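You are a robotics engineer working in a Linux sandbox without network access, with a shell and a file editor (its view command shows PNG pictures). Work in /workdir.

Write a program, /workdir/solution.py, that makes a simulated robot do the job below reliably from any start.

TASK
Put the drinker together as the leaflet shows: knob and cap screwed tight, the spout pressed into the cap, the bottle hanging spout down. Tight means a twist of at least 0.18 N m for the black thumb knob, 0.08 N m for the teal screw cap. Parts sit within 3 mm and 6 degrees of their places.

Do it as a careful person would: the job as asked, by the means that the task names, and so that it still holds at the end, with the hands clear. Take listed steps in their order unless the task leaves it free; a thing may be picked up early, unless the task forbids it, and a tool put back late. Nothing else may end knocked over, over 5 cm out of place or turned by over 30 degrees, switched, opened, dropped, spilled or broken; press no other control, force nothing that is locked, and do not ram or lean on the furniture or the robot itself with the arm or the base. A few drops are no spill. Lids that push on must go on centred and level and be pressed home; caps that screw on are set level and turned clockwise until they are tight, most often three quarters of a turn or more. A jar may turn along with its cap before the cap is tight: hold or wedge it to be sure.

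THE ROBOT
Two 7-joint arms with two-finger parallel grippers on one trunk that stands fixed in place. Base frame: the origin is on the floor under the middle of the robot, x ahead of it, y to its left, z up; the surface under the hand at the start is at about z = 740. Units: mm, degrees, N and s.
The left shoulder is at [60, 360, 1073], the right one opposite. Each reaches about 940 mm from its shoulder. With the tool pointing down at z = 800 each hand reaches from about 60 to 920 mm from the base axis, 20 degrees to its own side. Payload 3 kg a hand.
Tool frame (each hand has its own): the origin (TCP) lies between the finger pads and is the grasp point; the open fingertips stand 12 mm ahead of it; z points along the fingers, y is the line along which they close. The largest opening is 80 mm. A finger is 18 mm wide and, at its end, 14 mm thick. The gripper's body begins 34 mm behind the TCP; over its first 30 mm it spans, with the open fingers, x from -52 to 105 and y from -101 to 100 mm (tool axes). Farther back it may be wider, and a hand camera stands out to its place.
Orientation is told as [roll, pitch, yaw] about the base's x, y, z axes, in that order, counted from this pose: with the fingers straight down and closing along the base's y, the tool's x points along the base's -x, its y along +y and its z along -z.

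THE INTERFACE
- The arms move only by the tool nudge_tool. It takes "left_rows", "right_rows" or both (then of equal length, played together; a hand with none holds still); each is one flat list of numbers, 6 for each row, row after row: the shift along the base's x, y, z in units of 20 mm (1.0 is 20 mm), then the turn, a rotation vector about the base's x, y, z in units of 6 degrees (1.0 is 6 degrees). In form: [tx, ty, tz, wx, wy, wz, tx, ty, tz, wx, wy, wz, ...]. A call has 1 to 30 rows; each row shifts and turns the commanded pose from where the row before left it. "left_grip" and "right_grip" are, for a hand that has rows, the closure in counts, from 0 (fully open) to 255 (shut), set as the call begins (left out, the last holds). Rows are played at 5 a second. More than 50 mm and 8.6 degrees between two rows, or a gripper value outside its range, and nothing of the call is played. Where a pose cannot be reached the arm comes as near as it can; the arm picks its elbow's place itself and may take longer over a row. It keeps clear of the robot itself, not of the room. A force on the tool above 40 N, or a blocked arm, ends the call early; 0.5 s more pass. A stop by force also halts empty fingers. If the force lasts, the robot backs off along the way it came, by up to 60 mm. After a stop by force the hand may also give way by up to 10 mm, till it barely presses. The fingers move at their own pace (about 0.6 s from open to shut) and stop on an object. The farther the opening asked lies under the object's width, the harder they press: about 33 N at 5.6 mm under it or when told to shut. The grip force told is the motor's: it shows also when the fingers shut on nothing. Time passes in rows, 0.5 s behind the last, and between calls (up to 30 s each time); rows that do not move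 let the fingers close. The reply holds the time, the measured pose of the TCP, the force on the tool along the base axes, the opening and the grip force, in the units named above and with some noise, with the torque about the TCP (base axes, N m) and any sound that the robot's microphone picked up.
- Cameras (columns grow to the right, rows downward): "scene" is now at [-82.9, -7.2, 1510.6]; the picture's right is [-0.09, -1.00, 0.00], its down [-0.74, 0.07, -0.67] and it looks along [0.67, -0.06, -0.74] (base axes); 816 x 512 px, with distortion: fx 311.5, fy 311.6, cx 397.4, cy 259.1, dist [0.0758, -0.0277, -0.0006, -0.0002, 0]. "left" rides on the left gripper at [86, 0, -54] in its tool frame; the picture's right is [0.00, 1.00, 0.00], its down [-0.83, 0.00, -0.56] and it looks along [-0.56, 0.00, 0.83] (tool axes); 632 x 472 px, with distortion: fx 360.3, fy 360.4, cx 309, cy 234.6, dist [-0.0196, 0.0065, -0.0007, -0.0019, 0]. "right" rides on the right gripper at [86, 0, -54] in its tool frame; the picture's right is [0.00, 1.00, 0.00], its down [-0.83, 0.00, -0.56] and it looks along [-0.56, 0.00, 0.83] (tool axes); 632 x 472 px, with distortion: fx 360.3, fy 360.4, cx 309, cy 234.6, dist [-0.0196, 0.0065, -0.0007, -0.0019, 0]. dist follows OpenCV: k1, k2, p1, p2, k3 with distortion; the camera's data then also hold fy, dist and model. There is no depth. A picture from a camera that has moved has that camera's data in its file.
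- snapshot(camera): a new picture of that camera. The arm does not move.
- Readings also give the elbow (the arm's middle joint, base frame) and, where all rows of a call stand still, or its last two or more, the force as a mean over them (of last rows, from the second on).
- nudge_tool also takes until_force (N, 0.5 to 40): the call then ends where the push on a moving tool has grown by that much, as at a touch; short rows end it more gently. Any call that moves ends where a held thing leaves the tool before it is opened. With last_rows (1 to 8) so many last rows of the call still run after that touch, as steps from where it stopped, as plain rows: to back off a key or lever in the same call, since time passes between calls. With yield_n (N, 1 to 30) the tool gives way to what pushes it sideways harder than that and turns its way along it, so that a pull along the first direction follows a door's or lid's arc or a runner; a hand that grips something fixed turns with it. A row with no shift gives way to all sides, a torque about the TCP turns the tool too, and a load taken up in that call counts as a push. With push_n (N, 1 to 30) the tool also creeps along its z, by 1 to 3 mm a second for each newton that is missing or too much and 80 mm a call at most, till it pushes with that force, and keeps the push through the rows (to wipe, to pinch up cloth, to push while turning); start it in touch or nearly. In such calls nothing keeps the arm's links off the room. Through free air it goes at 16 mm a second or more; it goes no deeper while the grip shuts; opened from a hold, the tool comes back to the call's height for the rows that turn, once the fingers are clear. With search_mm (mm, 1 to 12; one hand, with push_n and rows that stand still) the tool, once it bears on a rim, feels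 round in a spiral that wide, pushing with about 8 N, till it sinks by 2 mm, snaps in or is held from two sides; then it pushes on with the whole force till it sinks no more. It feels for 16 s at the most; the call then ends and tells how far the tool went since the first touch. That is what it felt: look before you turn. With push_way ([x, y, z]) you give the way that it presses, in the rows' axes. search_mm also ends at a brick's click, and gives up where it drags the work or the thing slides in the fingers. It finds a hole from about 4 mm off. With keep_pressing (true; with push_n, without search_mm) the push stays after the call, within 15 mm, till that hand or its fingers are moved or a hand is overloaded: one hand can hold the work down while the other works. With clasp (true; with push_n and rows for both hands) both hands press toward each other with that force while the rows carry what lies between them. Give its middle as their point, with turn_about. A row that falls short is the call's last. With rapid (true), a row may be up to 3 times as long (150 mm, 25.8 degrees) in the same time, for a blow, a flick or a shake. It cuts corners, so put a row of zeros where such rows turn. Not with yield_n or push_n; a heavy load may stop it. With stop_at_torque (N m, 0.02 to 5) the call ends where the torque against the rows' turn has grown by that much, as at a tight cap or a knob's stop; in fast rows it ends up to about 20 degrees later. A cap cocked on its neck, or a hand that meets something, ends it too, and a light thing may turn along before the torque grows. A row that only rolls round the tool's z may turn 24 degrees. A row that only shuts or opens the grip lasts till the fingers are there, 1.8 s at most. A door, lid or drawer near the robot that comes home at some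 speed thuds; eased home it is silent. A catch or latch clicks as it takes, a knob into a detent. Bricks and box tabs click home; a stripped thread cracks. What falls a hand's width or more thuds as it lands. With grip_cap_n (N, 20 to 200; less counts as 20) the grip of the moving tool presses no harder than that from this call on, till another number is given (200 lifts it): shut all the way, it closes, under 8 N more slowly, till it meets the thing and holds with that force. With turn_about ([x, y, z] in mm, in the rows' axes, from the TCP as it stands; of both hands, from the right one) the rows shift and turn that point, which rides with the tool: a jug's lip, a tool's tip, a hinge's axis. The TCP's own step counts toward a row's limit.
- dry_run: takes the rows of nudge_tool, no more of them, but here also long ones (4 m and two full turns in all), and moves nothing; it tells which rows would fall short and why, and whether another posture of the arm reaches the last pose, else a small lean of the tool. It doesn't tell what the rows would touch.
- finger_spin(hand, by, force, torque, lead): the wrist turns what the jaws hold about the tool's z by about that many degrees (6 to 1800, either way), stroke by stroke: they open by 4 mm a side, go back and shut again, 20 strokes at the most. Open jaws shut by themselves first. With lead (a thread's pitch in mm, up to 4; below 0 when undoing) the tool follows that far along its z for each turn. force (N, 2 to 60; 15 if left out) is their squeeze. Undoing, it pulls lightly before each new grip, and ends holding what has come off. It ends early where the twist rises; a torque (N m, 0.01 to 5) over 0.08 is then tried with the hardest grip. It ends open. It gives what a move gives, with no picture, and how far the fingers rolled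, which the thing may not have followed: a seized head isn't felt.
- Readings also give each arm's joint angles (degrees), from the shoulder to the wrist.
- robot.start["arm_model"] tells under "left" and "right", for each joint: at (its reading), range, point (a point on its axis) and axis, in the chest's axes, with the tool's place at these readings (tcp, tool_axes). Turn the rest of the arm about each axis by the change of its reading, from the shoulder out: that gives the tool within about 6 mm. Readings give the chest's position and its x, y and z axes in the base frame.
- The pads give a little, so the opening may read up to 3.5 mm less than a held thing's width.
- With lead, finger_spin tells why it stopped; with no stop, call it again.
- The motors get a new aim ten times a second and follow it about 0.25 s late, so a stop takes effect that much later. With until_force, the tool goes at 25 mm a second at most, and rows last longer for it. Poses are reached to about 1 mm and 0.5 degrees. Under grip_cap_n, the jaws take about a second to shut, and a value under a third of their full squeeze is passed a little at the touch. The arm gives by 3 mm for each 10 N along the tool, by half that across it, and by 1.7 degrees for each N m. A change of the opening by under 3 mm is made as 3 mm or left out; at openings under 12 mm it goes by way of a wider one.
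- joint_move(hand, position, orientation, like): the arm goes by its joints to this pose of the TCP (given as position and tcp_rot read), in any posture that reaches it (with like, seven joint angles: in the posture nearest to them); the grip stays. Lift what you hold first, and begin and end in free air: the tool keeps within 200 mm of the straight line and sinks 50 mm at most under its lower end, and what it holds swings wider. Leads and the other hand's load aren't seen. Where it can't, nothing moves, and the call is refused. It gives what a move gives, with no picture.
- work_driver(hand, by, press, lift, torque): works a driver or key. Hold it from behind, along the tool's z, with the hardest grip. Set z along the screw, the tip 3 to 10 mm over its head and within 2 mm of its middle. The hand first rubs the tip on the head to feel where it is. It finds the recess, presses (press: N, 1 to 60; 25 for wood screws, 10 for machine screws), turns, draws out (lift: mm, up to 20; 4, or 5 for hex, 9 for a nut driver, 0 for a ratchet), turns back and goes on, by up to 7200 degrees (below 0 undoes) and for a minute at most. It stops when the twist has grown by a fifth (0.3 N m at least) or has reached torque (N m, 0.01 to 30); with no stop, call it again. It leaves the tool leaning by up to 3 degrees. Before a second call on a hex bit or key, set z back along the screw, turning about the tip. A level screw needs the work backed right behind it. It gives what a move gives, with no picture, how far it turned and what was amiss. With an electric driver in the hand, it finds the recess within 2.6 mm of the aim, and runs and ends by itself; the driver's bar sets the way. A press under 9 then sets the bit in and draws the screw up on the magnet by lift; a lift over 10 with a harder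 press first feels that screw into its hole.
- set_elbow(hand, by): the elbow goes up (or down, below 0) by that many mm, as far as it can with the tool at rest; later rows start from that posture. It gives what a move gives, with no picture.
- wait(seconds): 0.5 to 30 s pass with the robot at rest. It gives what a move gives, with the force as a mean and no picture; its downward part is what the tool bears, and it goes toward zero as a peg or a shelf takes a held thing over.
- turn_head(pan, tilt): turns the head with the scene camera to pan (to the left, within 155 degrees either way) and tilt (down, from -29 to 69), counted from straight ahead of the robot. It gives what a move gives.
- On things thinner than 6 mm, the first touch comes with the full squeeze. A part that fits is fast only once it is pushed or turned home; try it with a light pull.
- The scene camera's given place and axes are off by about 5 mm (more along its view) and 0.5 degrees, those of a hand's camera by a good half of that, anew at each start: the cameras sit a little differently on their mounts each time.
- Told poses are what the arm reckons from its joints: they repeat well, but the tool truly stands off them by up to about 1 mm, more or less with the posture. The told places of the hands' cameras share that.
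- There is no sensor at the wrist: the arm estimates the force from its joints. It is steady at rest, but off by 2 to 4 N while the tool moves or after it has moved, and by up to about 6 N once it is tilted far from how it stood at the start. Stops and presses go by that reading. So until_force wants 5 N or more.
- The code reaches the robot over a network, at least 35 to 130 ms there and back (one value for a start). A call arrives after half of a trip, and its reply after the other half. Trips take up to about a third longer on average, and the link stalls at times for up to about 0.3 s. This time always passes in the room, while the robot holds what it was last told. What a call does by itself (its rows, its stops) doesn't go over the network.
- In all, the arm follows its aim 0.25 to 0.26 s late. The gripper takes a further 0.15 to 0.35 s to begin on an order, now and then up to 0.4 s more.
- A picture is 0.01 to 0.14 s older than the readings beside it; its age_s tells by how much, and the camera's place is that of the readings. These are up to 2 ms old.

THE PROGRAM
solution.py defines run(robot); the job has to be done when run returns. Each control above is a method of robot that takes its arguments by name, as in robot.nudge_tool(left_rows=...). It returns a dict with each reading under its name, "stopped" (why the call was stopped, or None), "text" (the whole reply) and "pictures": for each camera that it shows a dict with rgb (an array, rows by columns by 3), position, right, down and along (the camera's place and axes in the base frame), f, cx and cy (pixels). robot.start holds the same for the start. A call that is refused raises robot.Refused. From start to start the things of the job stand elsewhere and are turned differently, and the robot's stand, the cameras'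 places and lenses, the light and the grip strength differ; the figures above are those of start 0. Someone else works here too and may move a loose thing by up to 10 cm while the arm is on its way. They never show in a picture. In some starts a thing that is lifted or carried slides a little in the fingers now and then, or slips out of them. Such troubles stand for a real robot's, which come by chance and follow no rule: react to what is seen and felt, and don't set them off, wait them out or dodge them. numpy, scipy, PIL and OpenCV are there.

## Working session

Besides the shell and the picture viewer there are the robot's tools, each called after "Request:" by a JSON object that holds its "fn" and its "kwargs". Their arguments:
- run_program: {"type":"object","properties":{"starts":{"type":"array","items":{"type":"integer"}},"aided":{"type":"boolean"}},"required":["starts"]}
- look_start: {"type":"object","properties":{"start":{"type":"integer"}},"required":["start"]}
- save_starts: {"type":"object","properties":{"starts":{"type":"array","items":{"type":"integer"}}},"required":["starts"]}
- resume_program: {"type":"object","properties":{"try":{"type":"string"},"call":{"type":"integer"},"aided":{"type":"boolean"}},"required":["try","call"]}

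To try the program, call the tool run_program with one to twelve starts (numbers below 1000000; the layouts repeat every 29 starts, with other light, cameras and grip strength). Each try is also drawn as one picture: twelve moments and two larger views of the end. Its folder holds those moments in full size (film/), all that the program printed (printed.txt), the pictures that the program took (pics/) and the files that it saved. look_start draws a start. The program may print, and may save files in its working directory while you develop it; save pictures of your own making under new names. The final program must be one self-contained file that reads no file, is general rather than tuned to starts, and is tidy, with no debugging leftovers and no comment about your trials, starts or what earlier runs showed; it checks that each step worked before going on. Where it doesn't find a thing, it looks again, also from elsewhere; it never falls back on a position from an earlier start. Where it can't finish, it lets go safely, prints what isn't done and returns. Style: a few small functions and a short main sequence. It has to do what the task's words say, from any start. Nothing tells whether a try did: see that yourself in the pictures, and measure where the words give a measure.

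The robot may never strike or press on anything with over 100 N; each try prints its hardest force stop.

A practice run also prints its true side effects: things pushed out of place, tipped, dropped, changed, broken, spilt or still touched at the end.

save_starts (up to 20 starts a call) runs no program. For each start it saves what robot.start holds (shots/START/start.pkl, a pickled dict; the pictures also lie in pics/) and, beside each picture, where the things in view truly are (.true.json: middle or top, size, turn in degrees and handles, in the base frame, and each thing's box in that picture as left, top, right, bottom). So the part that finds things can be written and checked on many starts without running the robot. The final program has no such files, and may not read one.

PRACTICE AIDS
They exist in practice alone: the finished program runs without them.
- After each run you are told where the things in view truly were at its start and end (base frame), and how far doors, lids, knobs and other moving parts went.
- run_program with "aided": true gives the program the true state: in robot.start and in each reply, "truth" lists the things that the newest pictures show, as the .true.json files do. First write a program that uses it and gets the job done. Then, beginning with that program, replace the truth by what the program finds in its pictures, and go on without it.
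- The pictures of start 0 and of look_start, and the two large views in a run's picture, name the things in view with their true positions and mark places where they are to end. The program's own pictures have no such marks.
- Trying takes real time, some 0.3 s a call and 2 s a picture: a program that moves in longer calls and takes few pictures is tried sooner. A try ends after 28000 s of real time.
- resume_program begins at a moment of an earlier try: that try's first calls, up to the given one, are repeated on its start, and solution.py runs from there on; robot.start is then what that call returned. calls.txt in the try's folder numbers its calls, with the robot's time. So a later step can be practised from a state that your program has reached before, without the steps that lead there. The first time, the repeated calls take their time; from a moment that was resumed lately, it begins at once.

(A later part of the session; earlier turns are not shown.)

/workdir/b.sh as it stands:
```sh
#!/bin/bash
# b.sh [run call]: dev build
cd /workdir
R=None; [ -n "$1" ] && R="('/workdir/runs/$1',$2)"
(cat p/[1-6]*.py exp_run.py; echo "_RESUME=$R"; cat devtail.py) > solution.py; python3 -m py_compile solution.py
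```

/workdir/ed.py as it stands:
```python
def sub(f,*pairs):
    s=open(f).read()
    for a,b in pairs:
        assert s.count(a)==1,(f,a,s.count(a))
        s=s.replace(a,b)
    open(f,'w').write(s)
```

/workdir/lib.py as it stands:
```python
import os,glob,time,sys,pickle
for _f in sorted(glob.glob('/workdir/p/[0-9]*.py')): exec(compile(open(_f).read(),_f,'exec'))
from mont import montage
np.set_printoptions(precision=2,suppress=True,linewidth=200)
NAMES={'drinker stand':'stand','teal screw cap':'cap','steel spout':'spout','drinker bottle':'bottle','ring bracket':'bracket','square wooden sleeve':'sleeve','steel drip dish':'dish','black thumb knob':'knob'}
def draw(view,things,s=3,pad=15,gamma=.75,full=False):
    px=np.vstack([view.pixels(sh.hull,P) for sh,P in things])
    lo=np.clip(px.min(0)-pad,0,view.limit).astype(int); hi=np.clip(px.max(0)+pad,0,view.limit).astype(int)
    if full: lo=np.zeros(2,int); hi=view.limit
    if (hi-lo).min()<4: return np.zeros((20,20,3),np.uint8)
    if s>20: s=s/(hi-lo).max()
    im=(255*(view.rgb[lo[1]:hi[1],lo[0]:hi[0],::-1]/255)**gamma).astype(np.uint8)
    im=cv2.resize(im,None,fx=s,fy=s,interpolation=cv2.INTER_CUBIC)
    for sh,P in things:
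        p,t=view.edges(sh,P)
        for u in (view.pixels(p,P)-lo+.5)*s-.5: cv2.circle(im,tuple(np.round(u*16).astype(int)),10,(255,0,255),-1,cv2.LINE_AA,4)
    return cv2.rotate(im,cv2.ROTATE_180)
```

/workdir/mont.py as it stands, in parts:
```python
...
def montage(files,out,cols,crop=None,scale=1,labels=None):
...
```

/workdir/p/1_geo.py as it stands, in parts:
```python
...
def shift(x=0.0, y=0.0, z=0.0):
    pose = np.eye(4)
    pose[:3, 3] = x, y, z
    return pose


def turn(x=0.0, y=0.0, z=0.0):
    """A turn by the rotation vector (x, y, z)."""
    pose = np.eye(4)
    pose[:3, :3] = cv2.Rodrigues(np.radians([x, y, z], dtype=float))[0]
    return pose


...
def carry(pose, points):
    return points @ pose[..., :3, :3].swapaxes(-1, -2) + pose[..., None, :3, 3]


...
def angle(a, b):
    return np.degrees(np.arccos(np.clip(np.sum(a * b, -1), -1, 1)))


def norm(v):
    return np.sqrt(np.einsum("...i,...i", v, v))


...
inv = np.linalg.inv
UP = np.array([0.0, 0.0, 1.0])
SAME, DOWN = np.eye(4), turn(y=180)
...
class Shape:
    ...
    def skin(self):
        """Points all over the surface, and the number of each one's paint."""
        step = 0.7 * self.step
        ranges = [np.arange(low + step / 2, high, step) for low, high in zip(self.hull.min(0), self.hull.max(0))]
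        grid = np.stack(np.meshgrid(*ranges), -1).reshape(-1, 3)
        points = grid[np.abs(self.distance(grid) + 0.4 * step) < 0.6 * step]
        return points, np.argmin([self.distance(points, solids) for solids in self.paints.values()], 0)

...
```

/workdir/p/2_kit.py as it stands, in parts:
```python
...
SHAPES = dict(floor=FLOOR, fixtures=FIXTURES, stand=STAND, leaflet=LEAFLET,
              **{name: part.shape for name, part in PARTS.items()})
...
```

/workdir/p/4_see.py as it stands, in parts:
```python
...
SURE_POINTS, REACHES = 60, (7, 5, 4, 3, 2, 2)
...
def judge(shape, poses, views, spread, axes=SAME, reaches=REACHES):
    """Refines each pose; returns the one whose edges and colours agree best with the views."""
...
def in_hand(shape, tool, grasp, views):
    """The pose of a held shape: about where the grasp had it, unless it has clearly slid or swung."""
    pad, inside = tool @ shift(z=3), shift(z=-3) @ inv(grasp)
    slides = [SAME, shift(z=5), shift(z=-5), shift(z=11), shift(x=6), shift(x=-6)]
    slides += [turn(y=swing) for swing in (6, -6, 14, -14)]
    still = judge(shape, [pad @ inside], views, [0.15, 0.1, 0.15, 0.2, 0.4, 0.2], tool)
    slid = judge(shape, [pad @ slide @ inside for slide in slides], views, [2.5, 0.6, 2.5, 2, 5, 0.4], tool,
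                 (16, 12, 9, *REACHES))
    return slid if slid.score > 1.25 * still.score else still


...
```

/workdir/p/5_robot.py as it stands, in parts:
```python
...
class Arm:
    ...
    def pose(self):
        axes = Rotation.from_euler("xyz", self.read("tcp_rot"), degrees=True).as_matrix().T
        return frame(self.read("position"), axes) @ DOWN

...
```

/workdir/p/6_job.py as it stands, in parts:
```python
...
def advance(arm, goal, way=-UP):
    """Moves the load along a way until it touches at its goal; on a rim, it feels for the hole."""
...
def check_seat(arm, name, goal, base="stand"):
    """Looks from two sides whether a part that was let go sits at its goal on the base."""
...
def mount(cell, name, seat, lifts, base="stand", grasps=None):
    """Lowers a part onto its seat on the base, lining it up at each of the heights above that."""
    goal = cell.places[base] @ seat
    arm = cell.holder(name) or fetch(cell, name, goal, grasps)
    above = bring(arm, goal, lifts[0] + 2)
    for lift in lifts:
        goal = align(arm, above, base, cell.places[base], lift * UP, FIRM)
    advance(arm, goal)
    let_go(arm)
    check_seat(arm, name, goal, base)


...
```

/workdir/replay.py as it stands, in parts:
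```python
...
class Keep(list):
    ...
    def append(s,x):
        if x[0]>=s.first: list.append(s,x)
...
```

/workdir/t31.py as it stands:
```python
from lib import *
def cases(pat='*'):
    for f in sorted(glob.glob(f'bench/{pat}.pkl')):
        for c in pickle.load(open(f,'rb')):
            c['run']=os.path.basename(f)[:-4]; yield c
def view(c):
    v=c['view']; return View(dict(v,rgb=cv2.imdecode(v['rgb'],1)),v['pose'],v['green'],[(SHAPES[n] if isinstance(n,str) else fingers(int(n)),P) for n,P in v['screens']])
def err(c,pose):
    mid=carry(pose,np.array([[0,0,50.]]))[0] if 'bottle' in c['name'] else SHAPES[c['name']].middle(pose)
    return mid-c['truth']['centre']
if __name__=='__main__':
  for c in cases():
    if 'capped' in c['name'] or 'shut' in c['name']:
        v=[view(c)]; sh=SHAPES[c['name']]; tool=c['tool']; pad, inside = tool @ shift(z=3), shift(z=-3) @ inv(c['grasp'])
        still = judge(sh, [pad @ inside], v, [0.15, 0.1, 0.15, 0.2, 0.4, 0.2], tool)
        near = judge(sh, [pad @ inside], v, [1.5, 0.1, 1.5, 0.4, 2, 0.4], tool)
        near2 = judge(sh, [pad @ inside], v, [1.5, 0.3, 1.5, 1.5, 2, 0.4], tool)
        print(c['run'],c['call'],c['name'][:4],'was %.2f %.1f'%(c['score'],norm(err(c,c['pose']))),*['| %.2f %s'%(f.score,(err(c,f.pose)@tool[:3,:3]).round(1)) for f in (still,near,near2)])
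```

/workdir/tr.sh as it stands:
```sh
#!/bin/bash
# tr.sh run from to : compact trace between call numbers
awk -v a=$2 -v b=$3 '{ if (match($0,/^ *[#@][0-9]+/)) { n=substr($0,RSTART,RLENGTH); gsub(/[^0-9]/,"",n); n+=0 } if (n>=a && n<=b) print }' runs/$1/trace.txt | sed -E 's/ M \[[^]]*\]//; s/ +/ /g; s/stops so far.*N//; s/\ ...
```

```bash
cd /workdir && ./tr.sh 026_start118 128 151 170; echo; ./tr.sh 026_start114 312 336 190; echo;  ./tr.sh 026_start108 180 215 170
```

```text
 #128 nudge r [617.4 -173.6 835.2] [0.1 60. -112.3] F [-0.5 -1.4 -1.7] op 23.6 
 @130 judge sleeve n0 v1 score 0.49 err [-0.4 0.1 -0.6] tilt 0/0 at [619. -171. 815.]
 in hand sleeve: origin [-40.5 -0.1 26.9] change [-0.2 -0.1 -0.1] turn [0. 0. -0.]
 #131 nudge r [617.8 -172.9 972.5] [0.1 59.9 -112.3] F [-0.1 -0.8 -1.8] op 23.6 
 #132 joint r [570.5 -150.2 921.5] [14.9 9. -14.6] F [-0.3 0.3 0.7] op 23.6 
 #133 joint r [601.5 -114. 933.9] [-23.5 10.7 74.5] F [-1.2 -1.1 -3. ] op 23.6 
 #134 joint r [608. 9.8 972.1] [-0.2 59.8 179.8] F [-1.3 2.2 -0.6] op 23.6 
 #135 joint r [607.5 10.3 929.7] [-0.2 59.8 179.8] F [-1.1 0.5 -2.4] op 23.6 
 @137 judge sleeve n0 v1 score 0.48 err [0.4 0.1 -1. ] tilt 0/0 at [610. 10. 910.]
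 in hand sleeve: origin [-40.7 -0.1 26.8] change [-0.1 -0.1 -0. ] turn [0. -0.1 0.1]
 @137 judge stand n1 v1 score 0.32 err [-2.7 -0.3 0.4] tilt 0/0 at [573. 10. 814.]
 #138 joint r [605. 9.2 927.8] [0.5 60.2 -180. ] F [-0.6 -0.2 -1.7] op 23.6 
 #139 nudge r [605.7 9.7 906.2] [0.4 60.1 180. ] F [0.7 -1.3 -0.4] op 23.6 {'until_force': 6} row 8: touch
 #140 nudge r [608.1 9.9 826.2] [0. 60.4 179.7] F [-0.8 0.1 -1.7] op 23.6 {'push_n': 10, 'push_way': [-0.0, -0.0, -1.0], 'search_mm': 4} the right tool went since the fir
 #141 nudge r [607.8 9.8 819.2] [0. 60.4 179.8] F [-0.6 -0.9 -0.6] op 23.6 {'until_force': 6} row 4: touch
 #142 nudge r [607.8 9.8 819.1] [0. 60.4 179.7] F [-0.7 -1. -1. ] op 34.6 {'right_grip': 146} 
 #143 nudge r [607.4 9.8 848.5] [0. 60.3 179.8] F [0.1 0.1 -3.2] op 34.6 
 #144 nudge r [607.5 10. 912.5] [0. 60.4 179.8] F [0.4 -0.1 -1.7] op 34.6 
 #145 joint r [611.5 -23.9 942.2] [0.2 4.9 90.1] F [-1.2 -0.2 0.1] op 34.6 
 #148 joint r [541.4 9.7 928.7] [-0.2 -10. 0.1] F [0.1 -0.2 -2.1] op 34.6 
 @150 judge sleeve n2 v2 score 0.38 err [0. -0. -0.2] tilt 0/0 at [611. 10. 799.]
!! TROUBLE the sleeve does not sit well
 #151 nudge l [520. 404.9 1107.2] [0. 0.1 -0.1] F [-1.6 -1.3 0.8] op 59.0 {'left_grip': 66} 

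 @312 judge spout n1 v1 score 0.56 err [0.2 0.2 0.7] tilt 89/90 at [507. -190. 765.]
 #313 joint r [500.2 -192. 794.6] [0. -1.2 -164.7] F [1.1 0. -0.8] op 16.2 
 #314 nudge r [500. -192. 772.] [0. -1.2 -164.7] F [0.6 0.4 -0.6] op 16.2 {'until_force': 8} 
 #315 nudge r [500.1 -192. 772.1] [0. -1.2 -165.2] F [0.7 0.2 -0.4] op 6.2 {'right_grip': 255} 
 #316 nudge r [499.3 -191.9 801.9] [0. -1.3 -165.2] F [0.6 0.4 -1. ] op 6.2 
 @318 judge spout n0 v1 score 0.38 err [1.2 0.5 0.2] tilt 97/91 at [507. -190. 795.]
 in hand spout: origin [29.7 -0. 3.4] change [1.6 -0. -2.8] turn [0.2 8.1 0.1]
 #319 nudge r [499.5 -192. 892.3] [0. -1.3 -165.2] F [0.4 0. -1.9] op 6.2 
 #320 joint r [572.6 -369.8 972.2] [0.1 0.1 0.3] F [0. -0.8 -1.1] op 6.2 
 #321 nudge l [572.9 430.1 992.1] [0.2 0.1 0.2] F [-0.1 -1.9 -1.4] op 40.8 
 #322 joint l [558.5 262.4 962.1] [-23.7 20.2 22.9] F [-0.2 -1.9 -1. ] op 40.8 
 #323 joint l [543.3 98.1 978.3] [-37.9 53. 35.7] F [0.1 -2.9 -1.9] op 40.8 
 #324 joint l [543. -30. 1021.6] [4.7 90. 94.8] F [3.1 -0.9 -1. ] op 40.8 
 @326 judge shut bottle n0 v1 score 0.48 err [-0. -1.2 -0.7] tilt 91/91 at [543. -51. 1022.]
 in hand shut bottle: origin [0.7 -0.1 -27.5] change [0.8 -0.1 -0.2] turn [-0.2 -1.2 -0. ]
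 #327 joint r [544.4 -203.7 1024.6] [-15.1 -6.4 -87.4] F [0.4 0.3 -0.9] op 6.2 
 #328 joint r [545.3 -153.4 1026.4] [-15.1 -6.4 -87.9] F [0.5 -0.8 0.2] op 6.2 
 @330 judge spout n0 v1 score 0.28 err [-0.5 1.9 0.1] tilt 91/85 at [543. -147. 1019.]
 in hand spout: origin [29.7 -0. 3.4] change [0. 0. 0.] turn [-0. 0. -0.]
 @330 judge shut bottle n1 v1 score 0.19 err [-0.1 -2. -1.7] tilt 90/91 at [543. -51. 1022.]
 #331 joint r [544.4 -148.6 1026.1] [-15.1 -7.2 -88. ] F [-0.1 -0.8 -0.4] op 6.2 
 #332 nudge r [545.1 -135.2 1027. ] [-15.1 -7.4 -88. ] F [0.5 -5.9 -1.2] op 6.2 {'until_force': 6} 
 #333 nudge r [545.7 -122.6 1027.1] [-15. -7.4 -88.4] F [1.8 -0.9 -1.4] op 6.1 {'until_force': 22} row 10: touch
 #334 nudge r [542.4 -129.7 1028.1] [-14.7 -6.8 -87.9] F [3.3 10.7 -1.6] op 6.1 
 #335 nudge r [543.5 -154.1 1027.6] [-14.8 -7.3 -88. ] F [0.7 -0.3 -1.1] op 6.1 {'until_force': 5} 
!! TROUBLE the spout does not snap in
 #336 nudge r [542.6 -223.9 1026.4] [-14.8 -7.3 -88. ] F [-0.3 -0.1 -1. ] op 6.1 

 #180 joint l [816.8 273.1 892.7] [0. -0.3 -60. ] F [-0.7 -0.5 0.5] op 35.6 
 #181 joint l [816.1 272.7 785.4] [0. -0.2 -59.9] F [-0.5 -0.2 0.2] op 35.6 
 @183 judge knob n1 v1 score 0.46 err [-0.1 0.8 0.6] tilt 180/180 at [817. 272. 748.]
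 #184 joint l [816.8 272.9 777.7] [0.1 -0.3 -59.8] F [-1.2 -0.1 0.8] op 35.6 
 #185 nudge l [816.8 272.7 754.8] [0. -0.2 -59.9] F [0.5 0.2 0.4] op 35.6 {'until_force': 8} 
 #186 nudge l [816.8 272.6 754.9] [0.2 0.2 -59.9] F [1.1 0.5 0.5] op 24.6 {'left_grip': 255} 
 #187 nudge l [816.7 272.5 785.1] [0.2 0.2 -59.9] F [-0.1 -0.8 -0.1] op 24.6 
 @189 judge knob n0 v1 score 0.42 err [-0.4 0.7 0.4] tilt 180/180 at [817. 272. 778.]
 in hand knob: origin [0.1 0. -2. ] change [-0. 0. 0.1] turn [0. 0.2 -0. ]
 #190 nudge l [816.6 272.7 911.4] [0.2 0.3 -59.9] F [-0.3 -0.2 -0.2] op 24.6 
 REFUSED joint_move {'hand': 'left', 'position': [580.0, -79.70500229646183, 1022.1953460348792], 'orientation': [45.0, 90.0, 135.0], 'like': [26.53011089528218, 24.47822
!! TROUBLE joint_move was refused: it found no way there; nothing moved
 #192 nudge l [793.1 229.8 908.1] [-7.8 -3.5 -49.9] F [-0.8 -0.5 0. ] op 24.6 
 #193 nudge l [769.3 187.5 907.7] [-16.4 -4.5 -38.9] F [-0.2 0.4 0.3] op 24.6 
 #194 nudge l [744.6 147.7 911.5] [-25.5 -2.6 -28.4] F [0.8 -0.1 0.8] op 24.6 
 #195 nudge l [719.8 108.6 917.4] [-33.8 2.2 -18.7] F [0.1 0.5 -1.1] op 24.6 
 #196 nudge l [697.2 73.1 926.4] [-41.1 8.9 -10.1] F [0.5 0.7 -0.1] op 24.6 
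 #197 nudge l [674.7 40.7 937.6] [-47.5 18.2 -3.1] F [0.3 0.1 -1.1] op 24.6 
 #198 nudge l [653.9 11.2 951.1] [-52.4 28.3 3.3] F [0.8 -0.4 -1.3] op 24.6 
 #199 nudge l [635.3 -15.5 966.1] [-56.5 39.4 8.3] F [1.1 -0.1 -1.5] op 24.6 
 #200 nudge l [618.4 -37.3 980. ] [-59.6 51.5 12.6] F [1.3 0.5 -2.1] op 24.6 
 #201 nudge l [603.7 -55.3 995.5] [-62.2 64.3 17. ] F [0.5 0.1 -1.2] op 24.6 
 #202 nudge l [591.1 -69.5 1009.5] [-63.6 77. 21.4] F [1.3 -0.9 -1.7] op 24.6 
 #203 nudge l [580.3 -79.5 1021.8] [-84.4 90. 5.4] F [1.5 -0.1 -2.2] op 24.6 
 #204 joint l [580.3 -79.6 1021.7] [-86.2 89.9 3.5] F [1.5 -0.1 -2. ] op 24.6 
 @206 judge knob n0 v1 score 0.55 err [0.2 1. -0.2] tilt 90/90 at [580. -87. 1022.]
 in hand knob: origin [0.1 0. -2. ] change [-0. 0. 0.] turn [0. 0.1 -0. ]
 #207 nudge r [520. -394.8 1107.1] [0.1 0. -0.1] F [-0.6 0.2 2.3] op 46.7 {'right_grip': 108} 
 #208 joint r [579.8 -222.8 1023.1] [89.6 -0.3 0. ] F [0.5 0.8 1.6] op 46.7 
 #209 joint r [579.7 -142.3 1022.6] [89.6 -0.3 0. ] F [1.4 1.2 1.6] op 46.7 
 @211 judge knob n1 v1 score 0.37 err [0.2 0.1 0.3] tilt 90/90 at [580. -87. 1022.]
 #212 joint r [580.9 -115.7 1021.7] [90.4 -0.2 0.9] F [1.2 -0.1 -0.5] op 46.7 
 #213 nudge r [580. -93. 1022.1] [90.4 -0.2 0.9] F [-0.2 -0.7 0.1] op 46.7 {'until_force': 8} 
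 #214 nudge r [580. -92.9 1022.1] [90.4 -0.2 0.9] F [-0.3 -0.7 0.1] op 24.6 {'right_grip': 255} 
 #215 nudge l [580.4 -79.7 1022.3] [-90.4 90. -0.2] F [0.2 -0.9 -0.6] op 45.6 {'left_grip': 108} 
```

```bash
cd /workdir && grep -h -B1 "in hand spout" runs/02[456]_*/trace.txt | grep -v "^--" | paste - - | awk '{print $1,$7,"err",$9,$10,$11,$12,$13,$14}' FS=' +' | tr -d '[]' | head -0; for d in runs/02[456]_*; do grep -B1 "in hand spout" $d/trace.txt | grep -v "^--" | paste - - | sed -E 's/ +/ /g; s/judge spout n0 v1//; s/at \[[^]]*\].*origin//' | head -3 | sed "s/^/${d#runs/}/" ; done | cut -c1-170 | awk 'NR%1==0' | head -70; cat t32.py | head -40
```

```text
024_start0 @486  score 0.29 err [ 0.3 -0.5 0.5] tilt 88/91  [28.3 -0. 6.4] change [ 0. -0. -0.1] turn [-0. 0.1 -0. ]
024_start0 @495  score 0.40 err [-1. 1.3 0.5] tilt 87/86  [29.3 -0. 12.1] change [ 1. -0. 5.7] turn [-0. -6.1 0. ]
024_start0 @498  score 0.36 err [-0.2 0.7 0.6] tilt 90/90  [29.3 -0. 12.1] change [0. 0. 0.] turn [-0. -0. 0.]
024_start28 @366  score 0.37 err [-0.7 -0.9 0.4] tilt 92/91  [29.3 -0.1 4.7] change [ 0.8 -0.1 -1.5] turn [-0. 4.3 -0.1]
024_start28 @375  score 0.36 err [-0.8 1.2 -0.1] tilt 90/89  [29.5 0. 4.9] change [0.1 0.1 0.2] turn [ 0. -0.2 0.1]
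024_start28 @378  score 0.36 err [0. 0.7 0.2] tilt 89/89  [29.5 0. 4.9] change [0. 0. 0.] turn [ 0. -0.1 0. ]
024_start36 @432  score 0.29 err [-0.4 0.3 0.6] tilt 89/91  [28. -0. 6.1] change [-0. -0. -0.2] turn [0. 0.3 0. ]
024_start36 @464  score 0.35 err [ 0.4 -0.7 1. ] tilt 91/90  [29.6 -0.1 5.3] change [ 0.6 -0.1 -0.9] turn [-0. 4. -0.1]
024_start36 @473  score 0.41 err [-1.1 2. 0.6] tilt 85/85  [30.4 -0. 6.9] change [0.7 0.1 1.6] turn [ 0. -3.2 0.2]
024_start41 @440  score 0.33 err [-0.4 1. 0.2] tilt 89/90  [28.4 -0. 6.5] change [ 0. -0. -0.1] turn [0. 0.3 0. ]
024_start41 @449  score 0.30 err [0.6 1.3 0.1] tilt 90/91  [28.6 -0. 6.5] change [0.1 0. 0. ] turn [0. 0.2 0. ]
025_start100 @321  score 0.20 err [ 0.1 -0.2 1.3] tilt 88/90  [-28.4 -0. 5.9] change [ 0. -0. -0.2] turn [ 0. -0.4 -0. ]
025_start100 @352  score 0.44 err [0.1 0.6 0.6] tilt 91/90  [29.7 -0.1 5.3] change [ 1.1 -0.1 -1.1] turn [-0. 3.6 -0.2]
025_start100 @364  score 0.43 err [-0.3 0.9 0.5] tilt 89/88  [30.2 -0.1 8. ] change [0.5 0.1 2.7] turn [ 0. -3.9 0.1]
025_start111 @360  score 0.31 err [-0.4 -0.2 -0.2] tilt 89/91  [28.6 -0. 6.3] change [-0.1 -0. -0.3] turn [-0. 0.5 -0.1]
025_start111 @372  score 0.27 err [-0.8 -0.3 -0.8] tilt 90/91  [28.8 -0. 6.6] change [0.2 0. 0.3] turn [ 0. -0.3 0. ]
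025_start111 @375  score 0.30 err [ 0.2 -0.3 -0.9] tilt 89/91  [28.9 -0. 6.7] change [ 0.1 -0. 0.1] turn [-0. -0.3 -0. ]
025_start88 @376  score 0.33 err [-1.3 -1.3 0.5] tilt 89/90  [29. 0.1 5.9] change [0.2 0.1 0.2] turn [-0. -0.1 0.1]
025_start88 @388  score 0.35 err [-0.2 -0.1 -0.1] tilt 90/92  [29.1 0.1 6. ] change [0.1 0. 0.1] turn [-0. 0.1 -0. ]
025_start91 @332  score 0.29 err [-0.2 -1.1 -0.5] tilt 91/90  [12.4 0.1 3.1] change [0.1 0.1 0.2] turn [ 0. -0.4 0. ]
025_start91 @362  score 0.34 err [-0.4 -0.5 -0.2] tilt 89/91  [28.2 0. 6.1] change [0.1 0. 0.1] turn [-0. -0. -0.]
025_start91 @374  score 0.32 err [ 0.5 -1.2 -0.2] tilt 90/92  [28.3 0.1 6.2] change [0.1 0. 0.1] turn [-0. 0.1 0.1]
025_start92 @383  score 0.33 err [-0.4 -0.2 1.1] tilt 89/90  [28.9 -0. 6. ] change [-0. -0. -0.1] turn [-0. 0.2 -0. ]
025_start92 @420  score 0.32 err [ 0.2 -0.6 0.5] tilt 90/90  [28.5 -0. 6.3] change [-0.1 -0. -0.3] turn [-0. 0.4 -0.1]
025_start92 @446  score 0.38 err [-2. -1.2 0.3] tilt 98/90  [30.3 -0.2 2.3] change [ 1.9 -0.2 -3.7] turn [ 0.3 10.7 0.1]
025_start97 @502  score 0.36 err [ 0.2 -0.2 -0.7] tilt 92/91  [28.2 -0. 6.5] change [-0.1 -0. -0.2] turn [-0. -0.1 0.1]
025_start97 @514  score 0.37 err [-0.5 -1. 0.7] tilt 89/89  [29.6 -0. 6.8] change [1.5 0. 0.3] turn [-0. -1.9 0.1]
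026_start106 @339  score 0.28 err [-0.3 0. -0. ] tilt 89/90  [28.6 -0. 6.5] change [-0. -0. -0.2] turn [ 0. 0.2 -0. ]
026_start107 @434  score 0.33 err [ 0.5 -0.2 0.6] tilt 88/90  [28.8 0. 6.6] change [-0. 0. -0.1] turn [0. 0.3 0. ]
026_start107 @446  score 0.31 err [-0.4 -1.5 0.9] tilt 87/87  [30.4 0. 9.9] change [1.6 0. 3.3] turn [-0.1 -3.5 0.1]
026_start107 @449  score 0.32 err [-0.1 -1.8 1.1] tilt 90/90  [30.4 -0. 9.9] change [ 0. -0. -0.] turn [ 0. 0.1 -0.1]
026_start108 @382  score 0.30 err [ 0.2 -0.5 0.5] tilt 90/91  [28.2 -0.1 6.5] change [ 0.1 -0.1 0.1] turn [ 0. 0.2 -0. ]
026_start108 @394  score 0.31 err [ 0.3 -0.5 0.5] tilt 90/90  [28.4 -0.1 6.6] change [0.2 0. 0.1] turn [0. 0.2 0. ]
026_start108 @397  score 0.28 err [-0. -0. 0.] tilt 87/87  [28.5 -0.1 6.5] change [ 0.1 -0. -0.1] turn [0. 0.1 0. ]
026_start112 @417  score 0.44 err [ 2.8 -1.1 1.3] tilt 97/90  [16. -0.1 1.9] change [ 3.6 -0.1 -4.3] turn [0.1 9.1 0. ]
026_start112 @443  score 0.25 err [-0.4 -1.7 0.1] tilt 89/90  [12.2 0.1 3. ] change [0.1 0.1 0.1] turn [0. 0.2 0.1]
026_start112 @473  score 0.35 err [-0.1 -0.5 0.2] tilt 89/90  [28.6 0. 5.7] change [-0. 0. -0.2] turn [0. 0.5 0. ]
026_start114 @318  score 0.38 err [1.2 0.5 0.2] tilt 97/91  [29.7 -0. 3.4] change [ 1.6 -0. -2.8] turn [0.2 8.1 0.1]
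026_start114 @330  score 0.28 err [-0.5 1.9 0.1] tilt 91/85  [29.7 -0. 3.4] change [0. 0. 0.] turn [-0. 0. -0.]
026_start114 @369  score 0.29 err [-0.2 -0.5 0.5] tilt 90/91  [28. -0. 6.1] change [-0.1 -0. -0.4] turn [-0. 0.6 -0.1]
026_start115 @353  score 0.29 err [-0.1 -0.2 0.9] tilt 87/90  [12.6 0. 10.1] change [0. 0. 0.1] turn [-0. -0.1 0. ]
026_start115 @383  score 0.25 err [-0.1 -0. 0.6] tilt 89/91  [28.4 -0. 6.1] change [-0.2 -0. -0.4] turn [0. 0.5 0. ]
026_start115 @395  score 0.37 err [-0.3 0.8 1.7] tilt 90/90  [29.7 0. 7.3] change [1.3 0. 1.2] turn [ 0. -0.5 0. ]
026_start116 @417  score 0.21 err [0.1 0. 0.7] tilt 88/91  [-28.4 -0. 6.1] change [-0.1 -0. -0.1] turn [0. 0.1 0. ]
026_start116 @447  score 0.23 err [ 0.2 -0.3 0.8] tilt 88/91  [-28.2 -0. 5.6] change [-0.1 -0. -0.2] turn [ 0. -0.2 -0. ]
026_start116 @477  score 0.21 err [ 0.4 -0.4 1.1] tilt 87/90  [-28.4 -0. 6.2] change [-0. -0. 0.1] turn [0. 0.2 0. ]
026_start119 @314  score 0.31 err [-0.1 0. 0.2] tilt 91/90  [28.5 0. 6.1] change [-0.1 0. -0.2] turn [-0. 0.1 0. ]
026_start119 @326  score 0.29 err [ 0.1 -0.7 0.3] tilt 89/89  [28.5 0. 6.1] change [ 0.1 -0. 0. ] turn [-0. -0.1 0. ]
from t31 import *
slides = [SAME, shift(z=5), shift(z=-5), shift(z=11), shift(x=6), shift(x=-6), turn(y=14), turn(y=-14)]
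def variant(shape,tool,grasp,views,k):
    pad, inside = tool @ shift(z=3), shift(z=-3) @ inv(grasp)
    still = judge(shape, [pad @ inside], views, [0.15, 0.1, 0.15, 0.2, 0.4, 0.2], tool)
    if k==0: sl,sp=slides,[2.5,0.1,2.5,0.4,5,0.4]
    if k==1: sl,sp=slides+[turn(y=6),turn(y=-6)],[2.5,0.3,2.5,1.5,5,0.4]
    if k==2: sl,sp=slides+[turn(y=6),turn(y=-6)],[2.5,0.6,2.5,2,5,0.4]
    slid = judge(shape, [pad @ s @ inside for s in sl], views, sp, tool, (16, 12, 9, *REACHES))
    return (slid,1) if slid.score > 1.25 * still.score else (still,0)
E={}
half=int(sys.argv[1])
for i,c in enumerate(cases()):
    if i%2!=half: continue
    v=[view(c)]; out=[]
    for k in range(3):
        f,s=variant(SHAPES[c['name']],c['tool'],c['grasp'],v,k); e=err(c,f.pose)
        if c['name']=='whole bottle' or c['name']=='shut bottle' : pass
        out.append((f.score,s,norm(e),angle(f.pose[:3,2],UP)-c['truth']['tilt']))
    if max(o[2] for o in out)>1.7 or any(o[1] for o in out): print(c['run'],c['call'],c['name'][:6],*['| %.2f s%d e%.1f t%.0f'%o for o in out])
```

```bash
cd /workdir && cat cap.py | head -50; cat t31.py; ls bench | wc -l
```

```text
"""cap.py RUN...: captures the in_hand cases of runs into bench/"""
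import sys,pickle,os,numpy as np,cv2
from replay import replay
for run in sys.argv[1:]:
    s=open(run+'/solution.py').read()
    s+='''
_CASES=[]
_ih2=in_hand
def _name(shape): return next((n for n,p in SHAPES.items() if p is shape),None)
def _pack(v): return dict(rgb=cv2.imencode('.png',np.uint8(v.rgb))[1],f=v.focal[0],fy=v.focal[1],cx=v.centre[0],cy=v.centre[1],dist=v.dist,pose=v.pose,green=v.green,screens=[(_name(sh) or float(round(2*(sh.solids[0].mid[1]-sh.solids[0].half[1]))),P) for sh,P in v.screens])
def in_hand(shape,tool,grasp,views):
    f=_ih2(shape,tool,grasp,views); n=_name(shape)
    _CASES.append(dict(call=len(_R.log)-1,name=n,tool=tool,grasp=grasp,view=_pack(views[0]),truth=dict(_true(n) or {}),score=f.score,pose=f.pose)); return f
'''
    p='/tmp/s%d.py'%os.getpid(); open(p,'w').write(s); g=replay(run,p)
    pickle.dump(g['_CASES'],open('bench/'+os.path.basename(run)+'.pkl','wb')); print(run,len(g['_CASES']))
from lib import *
def cases(pat='*'):
    for f in sorted(glob.glob(f'bench/{pat}.pkl')):
        for c in pickle.load(open(f,'rb')):
            c['run']=os.path.basename(f)[:-4]; yield c
def view(c):
    v=c['view']; return View(dict(v,rgb=cv2.imdecode(v['rgb'],1)),v['pose'],v['green'],[(SHAPES[n] if isinstance(n,str) else fingers(int(n)),P) for n,P in v['screens']])
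def err(c,pose):
    mid=carry(pose,np.array([[0,0,50.]]))[0] if 'bottle' in c['name'] else SHAPES[c['name']].middle(pose)
    return mid-c['truth']['centre']
if __name__=='__main__':
  for c in cases():
    if 'capped' in c['name'] or 'shut' in c['name']:
        v=[view(c)]; sh=SHAPES[c['name']]; tool=c['tool']; pad, inside = tool @ shift(z=3), shift(z=-3) @ inv(c['grasp'])
        still = judge(sh, [pad @ inside], v, [0.15, 0.1, 0.15, 0.2, 0.4, 0.2], tool)
        near = judge(sh, [pad @ inside], v, [1.5, 0.1, 1.5, 0.4, 2, 0.4], tool)
        near2 = judge(sh, [pad @ inside], v, [1.5, 0.3, 1.5, 1.5, 2, 0.4], tool)
        print(c['run'],c['call'],c['name'][:4],'was %.2f %.1f'%(c['score'],norm(err(c,c['pose']))),*['| %.2f %s'%(f.score,(err(c,f.pose)@tool[:3,:3]).round(1)) for f in (still,near,near2)])
9
```

```bash
cd /workdir && (OMP_NUM_THREADS=1 timeout 570 python3 cap.py runs/026_start114 runs/025_start92 runs/026_start119 & OMP_NUM_THREADS=1 timeout 570 python3 cap.py runs/026_start112 runs/026_start115 runs/026_start107; wait) | grep -v "Trouble\|real\|drinker"; cat > t46.py <<'E'
from t31 import *
ims=[];lab=[]
for c in cases():
    if c['name']=='spout' and (c['run'],c['call']) in [('026_start114',318),('025_start92',446),('026_start119',314),('026_start114',369),('026_start112',417),('026_start119',326)]:
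        v=[view(c)]; sh=SHAPES['spout']; tool=c['tool']; pad, inside = tool @ shift(z=3), shift(z=-3) @ inv(c['grasp'])
        still = judge(sh, [pad @ inside], v, [0.15, 0.1, 0.15, 0.2, 0.4, 0.2], tool)
        for p,s in ((still.pose,still.score),(c['pose'],c['score'])): ims.append(draw(v[0],[(sh,p)],340)); lab.append(f"{c['run'][9:]} {c['call']} {s:.2f}")
montage(ims,'v/a.png',4,labels=lab)
E
python3 t46.py
```

```text
runs/026_start114 22
runs/025_start92 29
runs/026_start119 19
runs/026_start112 24
runs/026_start115 21
runs/026_start107 23
```

View /workdir/v/a.png

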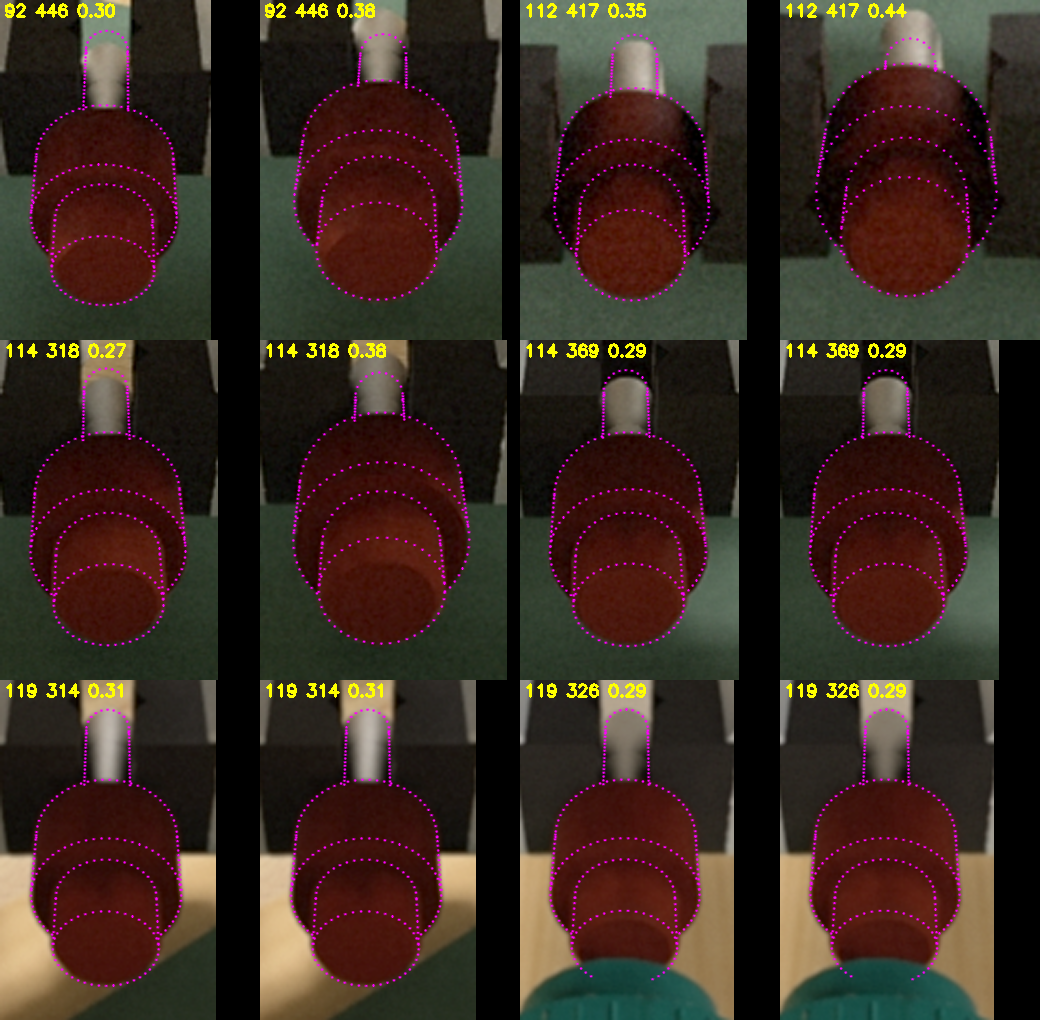

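```bash
cd /workdir && python3 - <<'E'
from ed import sub
sub('p/4_see.py',
('''    """The pose of a held shape: about where the grasp had it, unless it has clearly slid or swung."""''',
'''    """The pose of a held shape: about where the grasp had it, unless it has clearly slid or swung, mostly down."""'''),
("""    return slid if slid.score > 1.25 * still.score else still
""","""    rose = slid.score and carry(slid.pose - pad @ inside, shape.skin[0])[:, 2].mean() > 0.8
    return slid if slid.score > (1.7 if rose else 1.25) * still.score else still
"""))
sub('p/6_job.py',("    check_seat(arm, name, goal, base)\n","    check_seat(arm, name, above, base)\n"))
E
sed -i 's/    above = bring(arm, goal, lifts\[0\] + 2)/    goal = bring(arm, goal, lifts[0] + 2)/; s/        goal = align(arm, above, base, cell.places\[base\], lift \* UP, FIRM)/        seen = align(arm, goal, base, cell.places[base], lift * UP, FIRM)/; s/    check_seat(arm, name, above, base)/    check_seat(arm, name, goal, base)/' p/6_job.py
python3 - <<'E'
from ed import sub
sub('/workdir/p/6_job.py',("""FIRM)
    advance(arm, goal)
    let_go""","""FIRM)
    advance(arm, seen)
    let_go"""))
E
sed -n '/^def mount/,/^def fit_part/p' p/6_job.py
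cat > t47.py <<'E'
from t31 import *
half=int(sys.argv[1])
for i,c in enumerate(cases()):
    if i%2!=half or not c['truth']: continue
    f=in_hand(SHAPES[c['name']],c['tool'],c['grasp'],[view(c)])
    if f.pose is None: print(c['run'],c['call'],c['name'],'none'); continue
    e0,e1=norm(err(c,c['pose'])),norm(err(c,f.pose)); t=[angle(p[:3,2],UP)-c['truth']['tilt'] for p in (c['pose'],f.pose)]
    if abs(e0-e1)>.4 or abs(t[0]-t[1])>1.5 or e1>2.5 or abs(t[1])>3: print(c['run'],c['call'],c['name'],'was %.2f e%.1f t%.0f now %.2f e%.1f t%.0f'%(c['score'],e0,t[0],f.score,e1,t[1]))
E
OMP_NUM_THREADS=1 timeout 570 python3 t47.py 0 > /tmp/a0 & OMP_NUM_THREADS=1 timeout 570 python3 t47.py 1 > /tmp/a1; wait; sort /tmp/a0 /tmp/a1
```

```text
def mount(cell, name, seat, lifts, base="stand", grasps=None):
    """Lowers a part onto its seat on the base, lining it up at each of the heights above that."""
    goal = cell.places[base] @ seat
    arm = cell.holder(name) or fetch(cell, name, goal, grasps)
    goal = bring(arm, goal, lifts[0] + 2)
    for lift in lifts:
        seen = align(arm, goal, base, cell.places[base], lift * UP, FIRM)
    advance(arm, seen)
    let_go(arm)
    check_seat(arm, name, goal, base)


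def fit_part(name, seat, lifts, base, cell):
022_start0 91 capped bottle was 0.30 e2.0 t-1 now 0.46 e0.8 t0
022_start28 132 spout was 0.36 e1.5 t0 now 0.38 e2.0 t5
024_start0 447 capped bottle was 0.25 e1.7 t-2 now 0.48 e1.2 t-0
024_start0 451 capped bottle was 0.26 e2.6 t1 now 0.46 e1.0 t-0
024_start0 486 spout was 0.29 e0.8 t-3 now 0.38 e1.5 t0
024_start28 274 capped bottle was 0.29 e8.4 t9 now 0.47 e0.3 t0
024_start28 281 capped bottle was 0.28 e8.8 t-11 now 0.28 e8.8 t-11
024_start36 390 capped bottle was 0.23 e1.8 t-2 now 0.38 e0.6 t-0
024_start36 397 capped bottle was 0.26 e2.4 t1 now 0.40 e0.9 t0
024_start36 508 whole bottle was 0.57 e1.0 t0 now 0.39 e2.1 t2
024_start41 398 capped bottle was 0.32 e1.4 t-0 now 0.45 e0.7 t0
024_start41 466 whole bottle was 0.45 e2.6 t-0 now 0.45 e2.6 t-0
025_start92 446 spout was 0.38 e2.4 t8 now 0.30 e0.6 t-3
025_start92 458 spout was 0.28 e1.6 t8 now 0.28 e1.6 t8
026_start112 417 spout was 0.44 e3.3 t7 now 0.35 e1.0 t-1
026_start114 318 spout was 0.38 e1.3 t6 now 0.38 e1.3 t6
026_start114 330 spout was 0.28 e2.0 t6 now 0.28 e2.0 t6
```

```bash
cd /workdir && cat > t47.py <<'E'
from t31 import *
half=int(sys.argv[1])
for i,c in enumerate(cases()):
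    if i%2!=half or not c['truth']: continue
    shape,tool,grasp,views=SHAPES[c['name']],c['tool'],c['grasp'],[view(c)]
    pad, inside = tool @ shift(z=3), shift(z=-3) @ inv(grasp)
    slides = [SAME, shift(z=5), shift(z=-5), shift(z=11), shift(x=6), shift(x=-6)]+[turn(y=swing) for swing in (6, -6, 14, -14)]
    still = judge(shape, [pad @ inside], views, [0.15, 0.1, 0.15, 0.2, 0.4, 0.2], tool)
    slid = judge(shape, [pad @ slide @ inside for slide in slides], views, [2.5, 0.6, 2.5, 2, 5, 0.4], tool,(16, 12, 9, *REACHES))
    if slid.score>1.12*still.score and still.pose is not None:
        print(c['name'][:6],c['run'],c['call'],'ratio %.2f rise %.1f'%(slid.score/still.score,carry(slid.pose - pad @ inside, shape.skin[0])[:, 2].mean()),*['| e%.1f t%.0f'%(norm(err(c,f.pose)),angle(f.pose[:3,2],UP)-c['truth']['tilt']) for f in (still,slid)])
E
OMP_NUM_THREADS=1 timeout 570 python3 t47.py 0 > /tmp/a0 & OMP_NUM_THREADS=1 timeout 570 python3 t47.py 1 > /tmp/a1; wait; sort /tmp/a0 /tmp/a1
```

```text
bracke 024_start41 237 ratio 1.15 rise -0.7 | e0.8 t0 | e1.6 t0
bracke 026_start107 191 ratio 3.00 rise -0.3 | e1.6 t-2 | e1.1 t-1
cap 026_start107 376 ratio 1.12 rise 0.5 | e0.4 t0 | e1.2 t0
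capped 022_start0 91 ratio 1.50 rise 0.5 | e2.0 t-1 | e0.8 t0
capped 022_start0 95 ratio 1.23 rise 0.5 | e1.9 t-0 | e1.2 t-0
capped 022_start28 91 ratio 1.53 rise 1.6 | e0.9 t-1 | e1.0 t-0
capped 022_start32 91 ratio 2.47 rise 0.5 | e6.1 t0 | e1.0 t0
capped 024_start0 447 ratio 1.92 rise 0.9 | e1.7 t-2 | e1.2 t-0
capped 024_start0 451 ratio 1.77 rise -0.5 | e2.6 t1 | e1.0 t-0
capped 024_start28 274 ratio 2.10 rise 0.2 | e3.0 t-1 | e0.3 t0
capped 024_start28 281 ratio 1.55 rise 5.9 | e8.8 t-11 | e1.0 t-0
capped 024_start36 390 ratio 1.68 rise 0.8 | e1.8 t-2 | e0.6 t-0
capped 024_start36 397 ratio 1.54 rise -0.2 | e2.4 t1 | e0.9 t0
capped 024_start41 398 ratio 1.85 rise 1.2 | e1.0 t-0 | e0.7 t0
capped 024_start41 405 ratio 1.17 rise 0.3 | e1.1 t-0 | e0.6 t-0
capped 025_start92 340 ratio 1.50 rise -0.1 | e2.3 t1 | e0.5 t1
capped 026_start112 375 ratio 1.31 rise -0.5 | e0.6 t0 | e0.9 t0
capped 026_start115 307 ratio 1.58 rise 0.8 | e1.3 t-1 | e1.4 t-0
capped 026_start119 271 ratio 1.45 rise 0.6 | e1.5 t-1 | e1.3 t-0
dish 024_start36 106 ratio 2.24 rise -0.3 | e1.9 t3 | e1.1 t-1
dish 024_start36 150 ratio 1.66 rise -1.5 | e0.8 t-4 | e1.0 t2
dish 024_start37 89 ratio 1.13 rise -0.1 | e0.8 t0 | e1.7 t1
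dish 024_start37 94 ratio 1.15 rise -0.0 | e0.2 t1 | e0.8 t2
dish 024_start41 76 ratio 1.14 rise -0.2 | e1.7 t0 | e1.3 t1
dish 026_start112 83 ratio 1.13 rise -1.2 | e0.4 t0 | e1.6 t1
dish 026_start112 88 ratio 1.13 rise -1.0 | e0.5 t-1 | e1.5 t-0
dish 026_start114 63 ratio 1.24 rise -1.5 | e1.2 t0 | e1.4 t1
dish 026_start114 68 ratio 1.23 rise -1.3 | e0.6 t0 | e1.0 t1
dish 026_start115 62 ratio 1.22 rise -1.8 | e1.2 t0 | e0.8 t1
dish 026_start115 67 ratio 1.43 rise -0.5 | e0.4 t-3 | e1.2 t-2
dish 026_start119 62 ratio 1.23 rise -1.6 | e0.8 t0 | e1.2 t2
dish 026_start119 67 ratio 1.16 rise -1.2 | e0.4 t-1 | e1.6 t0
shut b 022_start28 137 ratio 1.22 rise 1.0 | e1.5 t0 | e1.4 t-1
shut b 022_start32 138 ratio 1.27 rise 0.6 | e0.9 t1 | e1.4 t-0
shut b 024_start0 491 ratio 1.23 rise 1.1 | e0.5 t-1 | e1.8 t-1
shut b 024_start28 371 ratio 1.12 rise 0.5 | e1.3 t-0 | e1.0 t-1
shut b 024_start36 437 ratio 2.20 rise -0.6 | e1.5 t-1 | e0.8 t0
shut b 025_start92 391 ratio 1.17 rise 0.5 | e1.4 t1 | e0.8 t0
shut b 025_start92 454 ratio 1.14 rise 0.5 | e1.5 t1 | e0.6 t-0
shut b 025_start92 552 ratio 1.92 rise -0.6 | e2.1 t-1 | e1.0 t-0
shut b 026_start107 442 ratio 1.15 rise 0.9 | e1.2 t1 | e1.4 t0
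shut b 026_start114 326 ratio 1.24 rise 0.1 | e1.4 t0 | e0.8 t-0
shut b 026_start114 377 ratio 2.44 rise 1.0 | e2.0 t3 | e1.6 t0
shut b 026_start115 391 ratio 1.24 rise 0.1 | e1.5 t1 | e0.7 t-1
shut b 026_start119 322 ratio 1.26 rise 0.2 | e1.2 t1 | e1.1 t-0
spout 022_start28 132 ratio 1.40 rise 0.5 | e1.0 t-4 | e2.0 t5
spout 022_start32 133 ratio 1.16 rise 1.1 | e0.5 t1 | e1.4 t8
spout 024_start0 486 ratio 1.28 rise 0.6 | e0.8 t-3 | e1.5 t0
spout 024_start0 495 ratio 3.20 rise -2.9 | e4.7 t5 | e1.7 t1
spout 024_start28 366 ratio 1.40 rise 0.3 | e0.7 t-4 | e1.1 t1
spout 024_start36 432 ratio 1.24 rise 0.9 | e0.7 t-2 | e2.3 t0
spout 024_start36 464 ratio 1.25 rise -0.1 | e1.6 t-3 | e1.4 t1
spout 024_start36 473 ratio 1.65 rise -0.7 | e2.2 t3 | e2.3 t0
spout 024_start41 440 ratio 1.15 rise 0.3 | e1.1 t-1 | e1.6 t1
spout 024_start41 449 ratio 1.14 rise 0.3 | e1.4 t-1 | e2.1 t0
spout 025_start92 383 ratio 1.15 rise 0.5 | e1.2 t-1 | e1.9 t1
spout 025_start92 446 ratio 1.29 rise 0.8 | e0.6 t-3 | e2.4 t8
spout 025_start92 458 ratio 1.18 rise -0.2 | e1.6 t8 | e1.3 t1
spout 025_start92 499 ratio 1.15 rise 0.6 | e0.9 t-2 | e1.3 t0
spout 025_start92 544 ratio 1.24 rise 0.4 | e0.8 t-3 | e1.6 t5
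spout 025_start92 556 ratio 1.32 rise -0.5 | e1.7 t-4 | e1.9 t0
spout 026_start107 434 ratio 1.16 rise -0.0 | e0.8 t-2 | e0.5 t1
spout 026_start107 446 ratio 2.16 rise -1.7 | e2.9 t3 | e1.8 t0
spout 026_start112 417 ratio 1.28 rise 1.8 | e1.0 t-1 | e3.3 t7
spout 026_start112 483 ratio 1.15 rise 0.9 | e1.0 t-0 | e0.8 t1
spout 026_start114 318 ratio 1.41 rise 0.7 | e0.6 t-2 | e1.3 t6
spout 026_start114 330 ratio 1.15 rise -0.1 | e2.0 t6 | e1.7 t1
spout 026_start114 369 ratio 1.24 rise 0.5 | e0.7 t-1 | e0.8 t1
spout 026_start114 381 ratio 1.38 rise 0.6 | e0.6 t-1 | e1.5 t1
spout 026_start115 353 ratio 1.13 rise -0.5 | e0.9 t-3 | e0.3 t-0
spout 026_start115 395 ratio 2.15 rise -0.9 | e2.7 t0 | e1.9 t0
spout 026_start119 326 ratio 1.18 rise 1.0 | e0.8 t0 | e1.5 t1
whole  024_start36 489 ratio 1.13 rise 0.9 | e0.9 t0 | e1.4 t0
whole  024_start36 508 ratio 1.49 rise 2.9 | e2.1 t2 | e1.0 t0
whole  026_start107 463 ratio 1.12 rise 2.4 | e1.3 t-1 | e1.6 t-0
whole  026_start107 469 ratio 1.17 rise 2.3 | e0.8 t1 | e1.9 t-0
whole  026_start114 394 ratio 1.54 rise 0.3 | e0.5 t-0 | e0.8 t-1
whole  026_start115 409 ratio 1.13 rise 2.0 | e0.8 t1 | e1.3 t-0
whole  026_start115 415 ratio 1.19 rise 2.2 | e1.2 t1 | e1.3 t-0
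whole  026_start119 339 ratio 1.44 rise 0.4 | e0.7 t0 | e1.4 t-0
```

```bash
cd /workdir && python3 - <<'E'
from ed import sub
sub('p/4_see.py',
('''unless it has clearly slid or swung, mostly down."""''','''unless it has clearly slid or swung."""'''),
("""    rose = slid.score and carry(slid.pose - pad @ inside, shape.skin[0])[:, 2].mean() > 0.8
    return slid if slid.score > (1.7 if rose else 1.25) * still.score else still
""","""    return slid if slid.score > (1.55 if shape.size < 30 else 1.25) * still.score else still
"""))
E
./b.sh; python3 -c "
from lib import *
print({n:round(s.size) for n,s in SHAPES.items()})"
```

```text
{'floor': 1277, 'fixtures': 273, 'stand': 98, 'leaflet': 269, 'bracket': 51, 'sleeve': 33, 'bottle': 54, 'dish': 20, 'knob': 16, 'cap': 19, 'spout': 21, 'capped bottle': 61, 'shut bottle': 59, 'whole bottle': 74}
```

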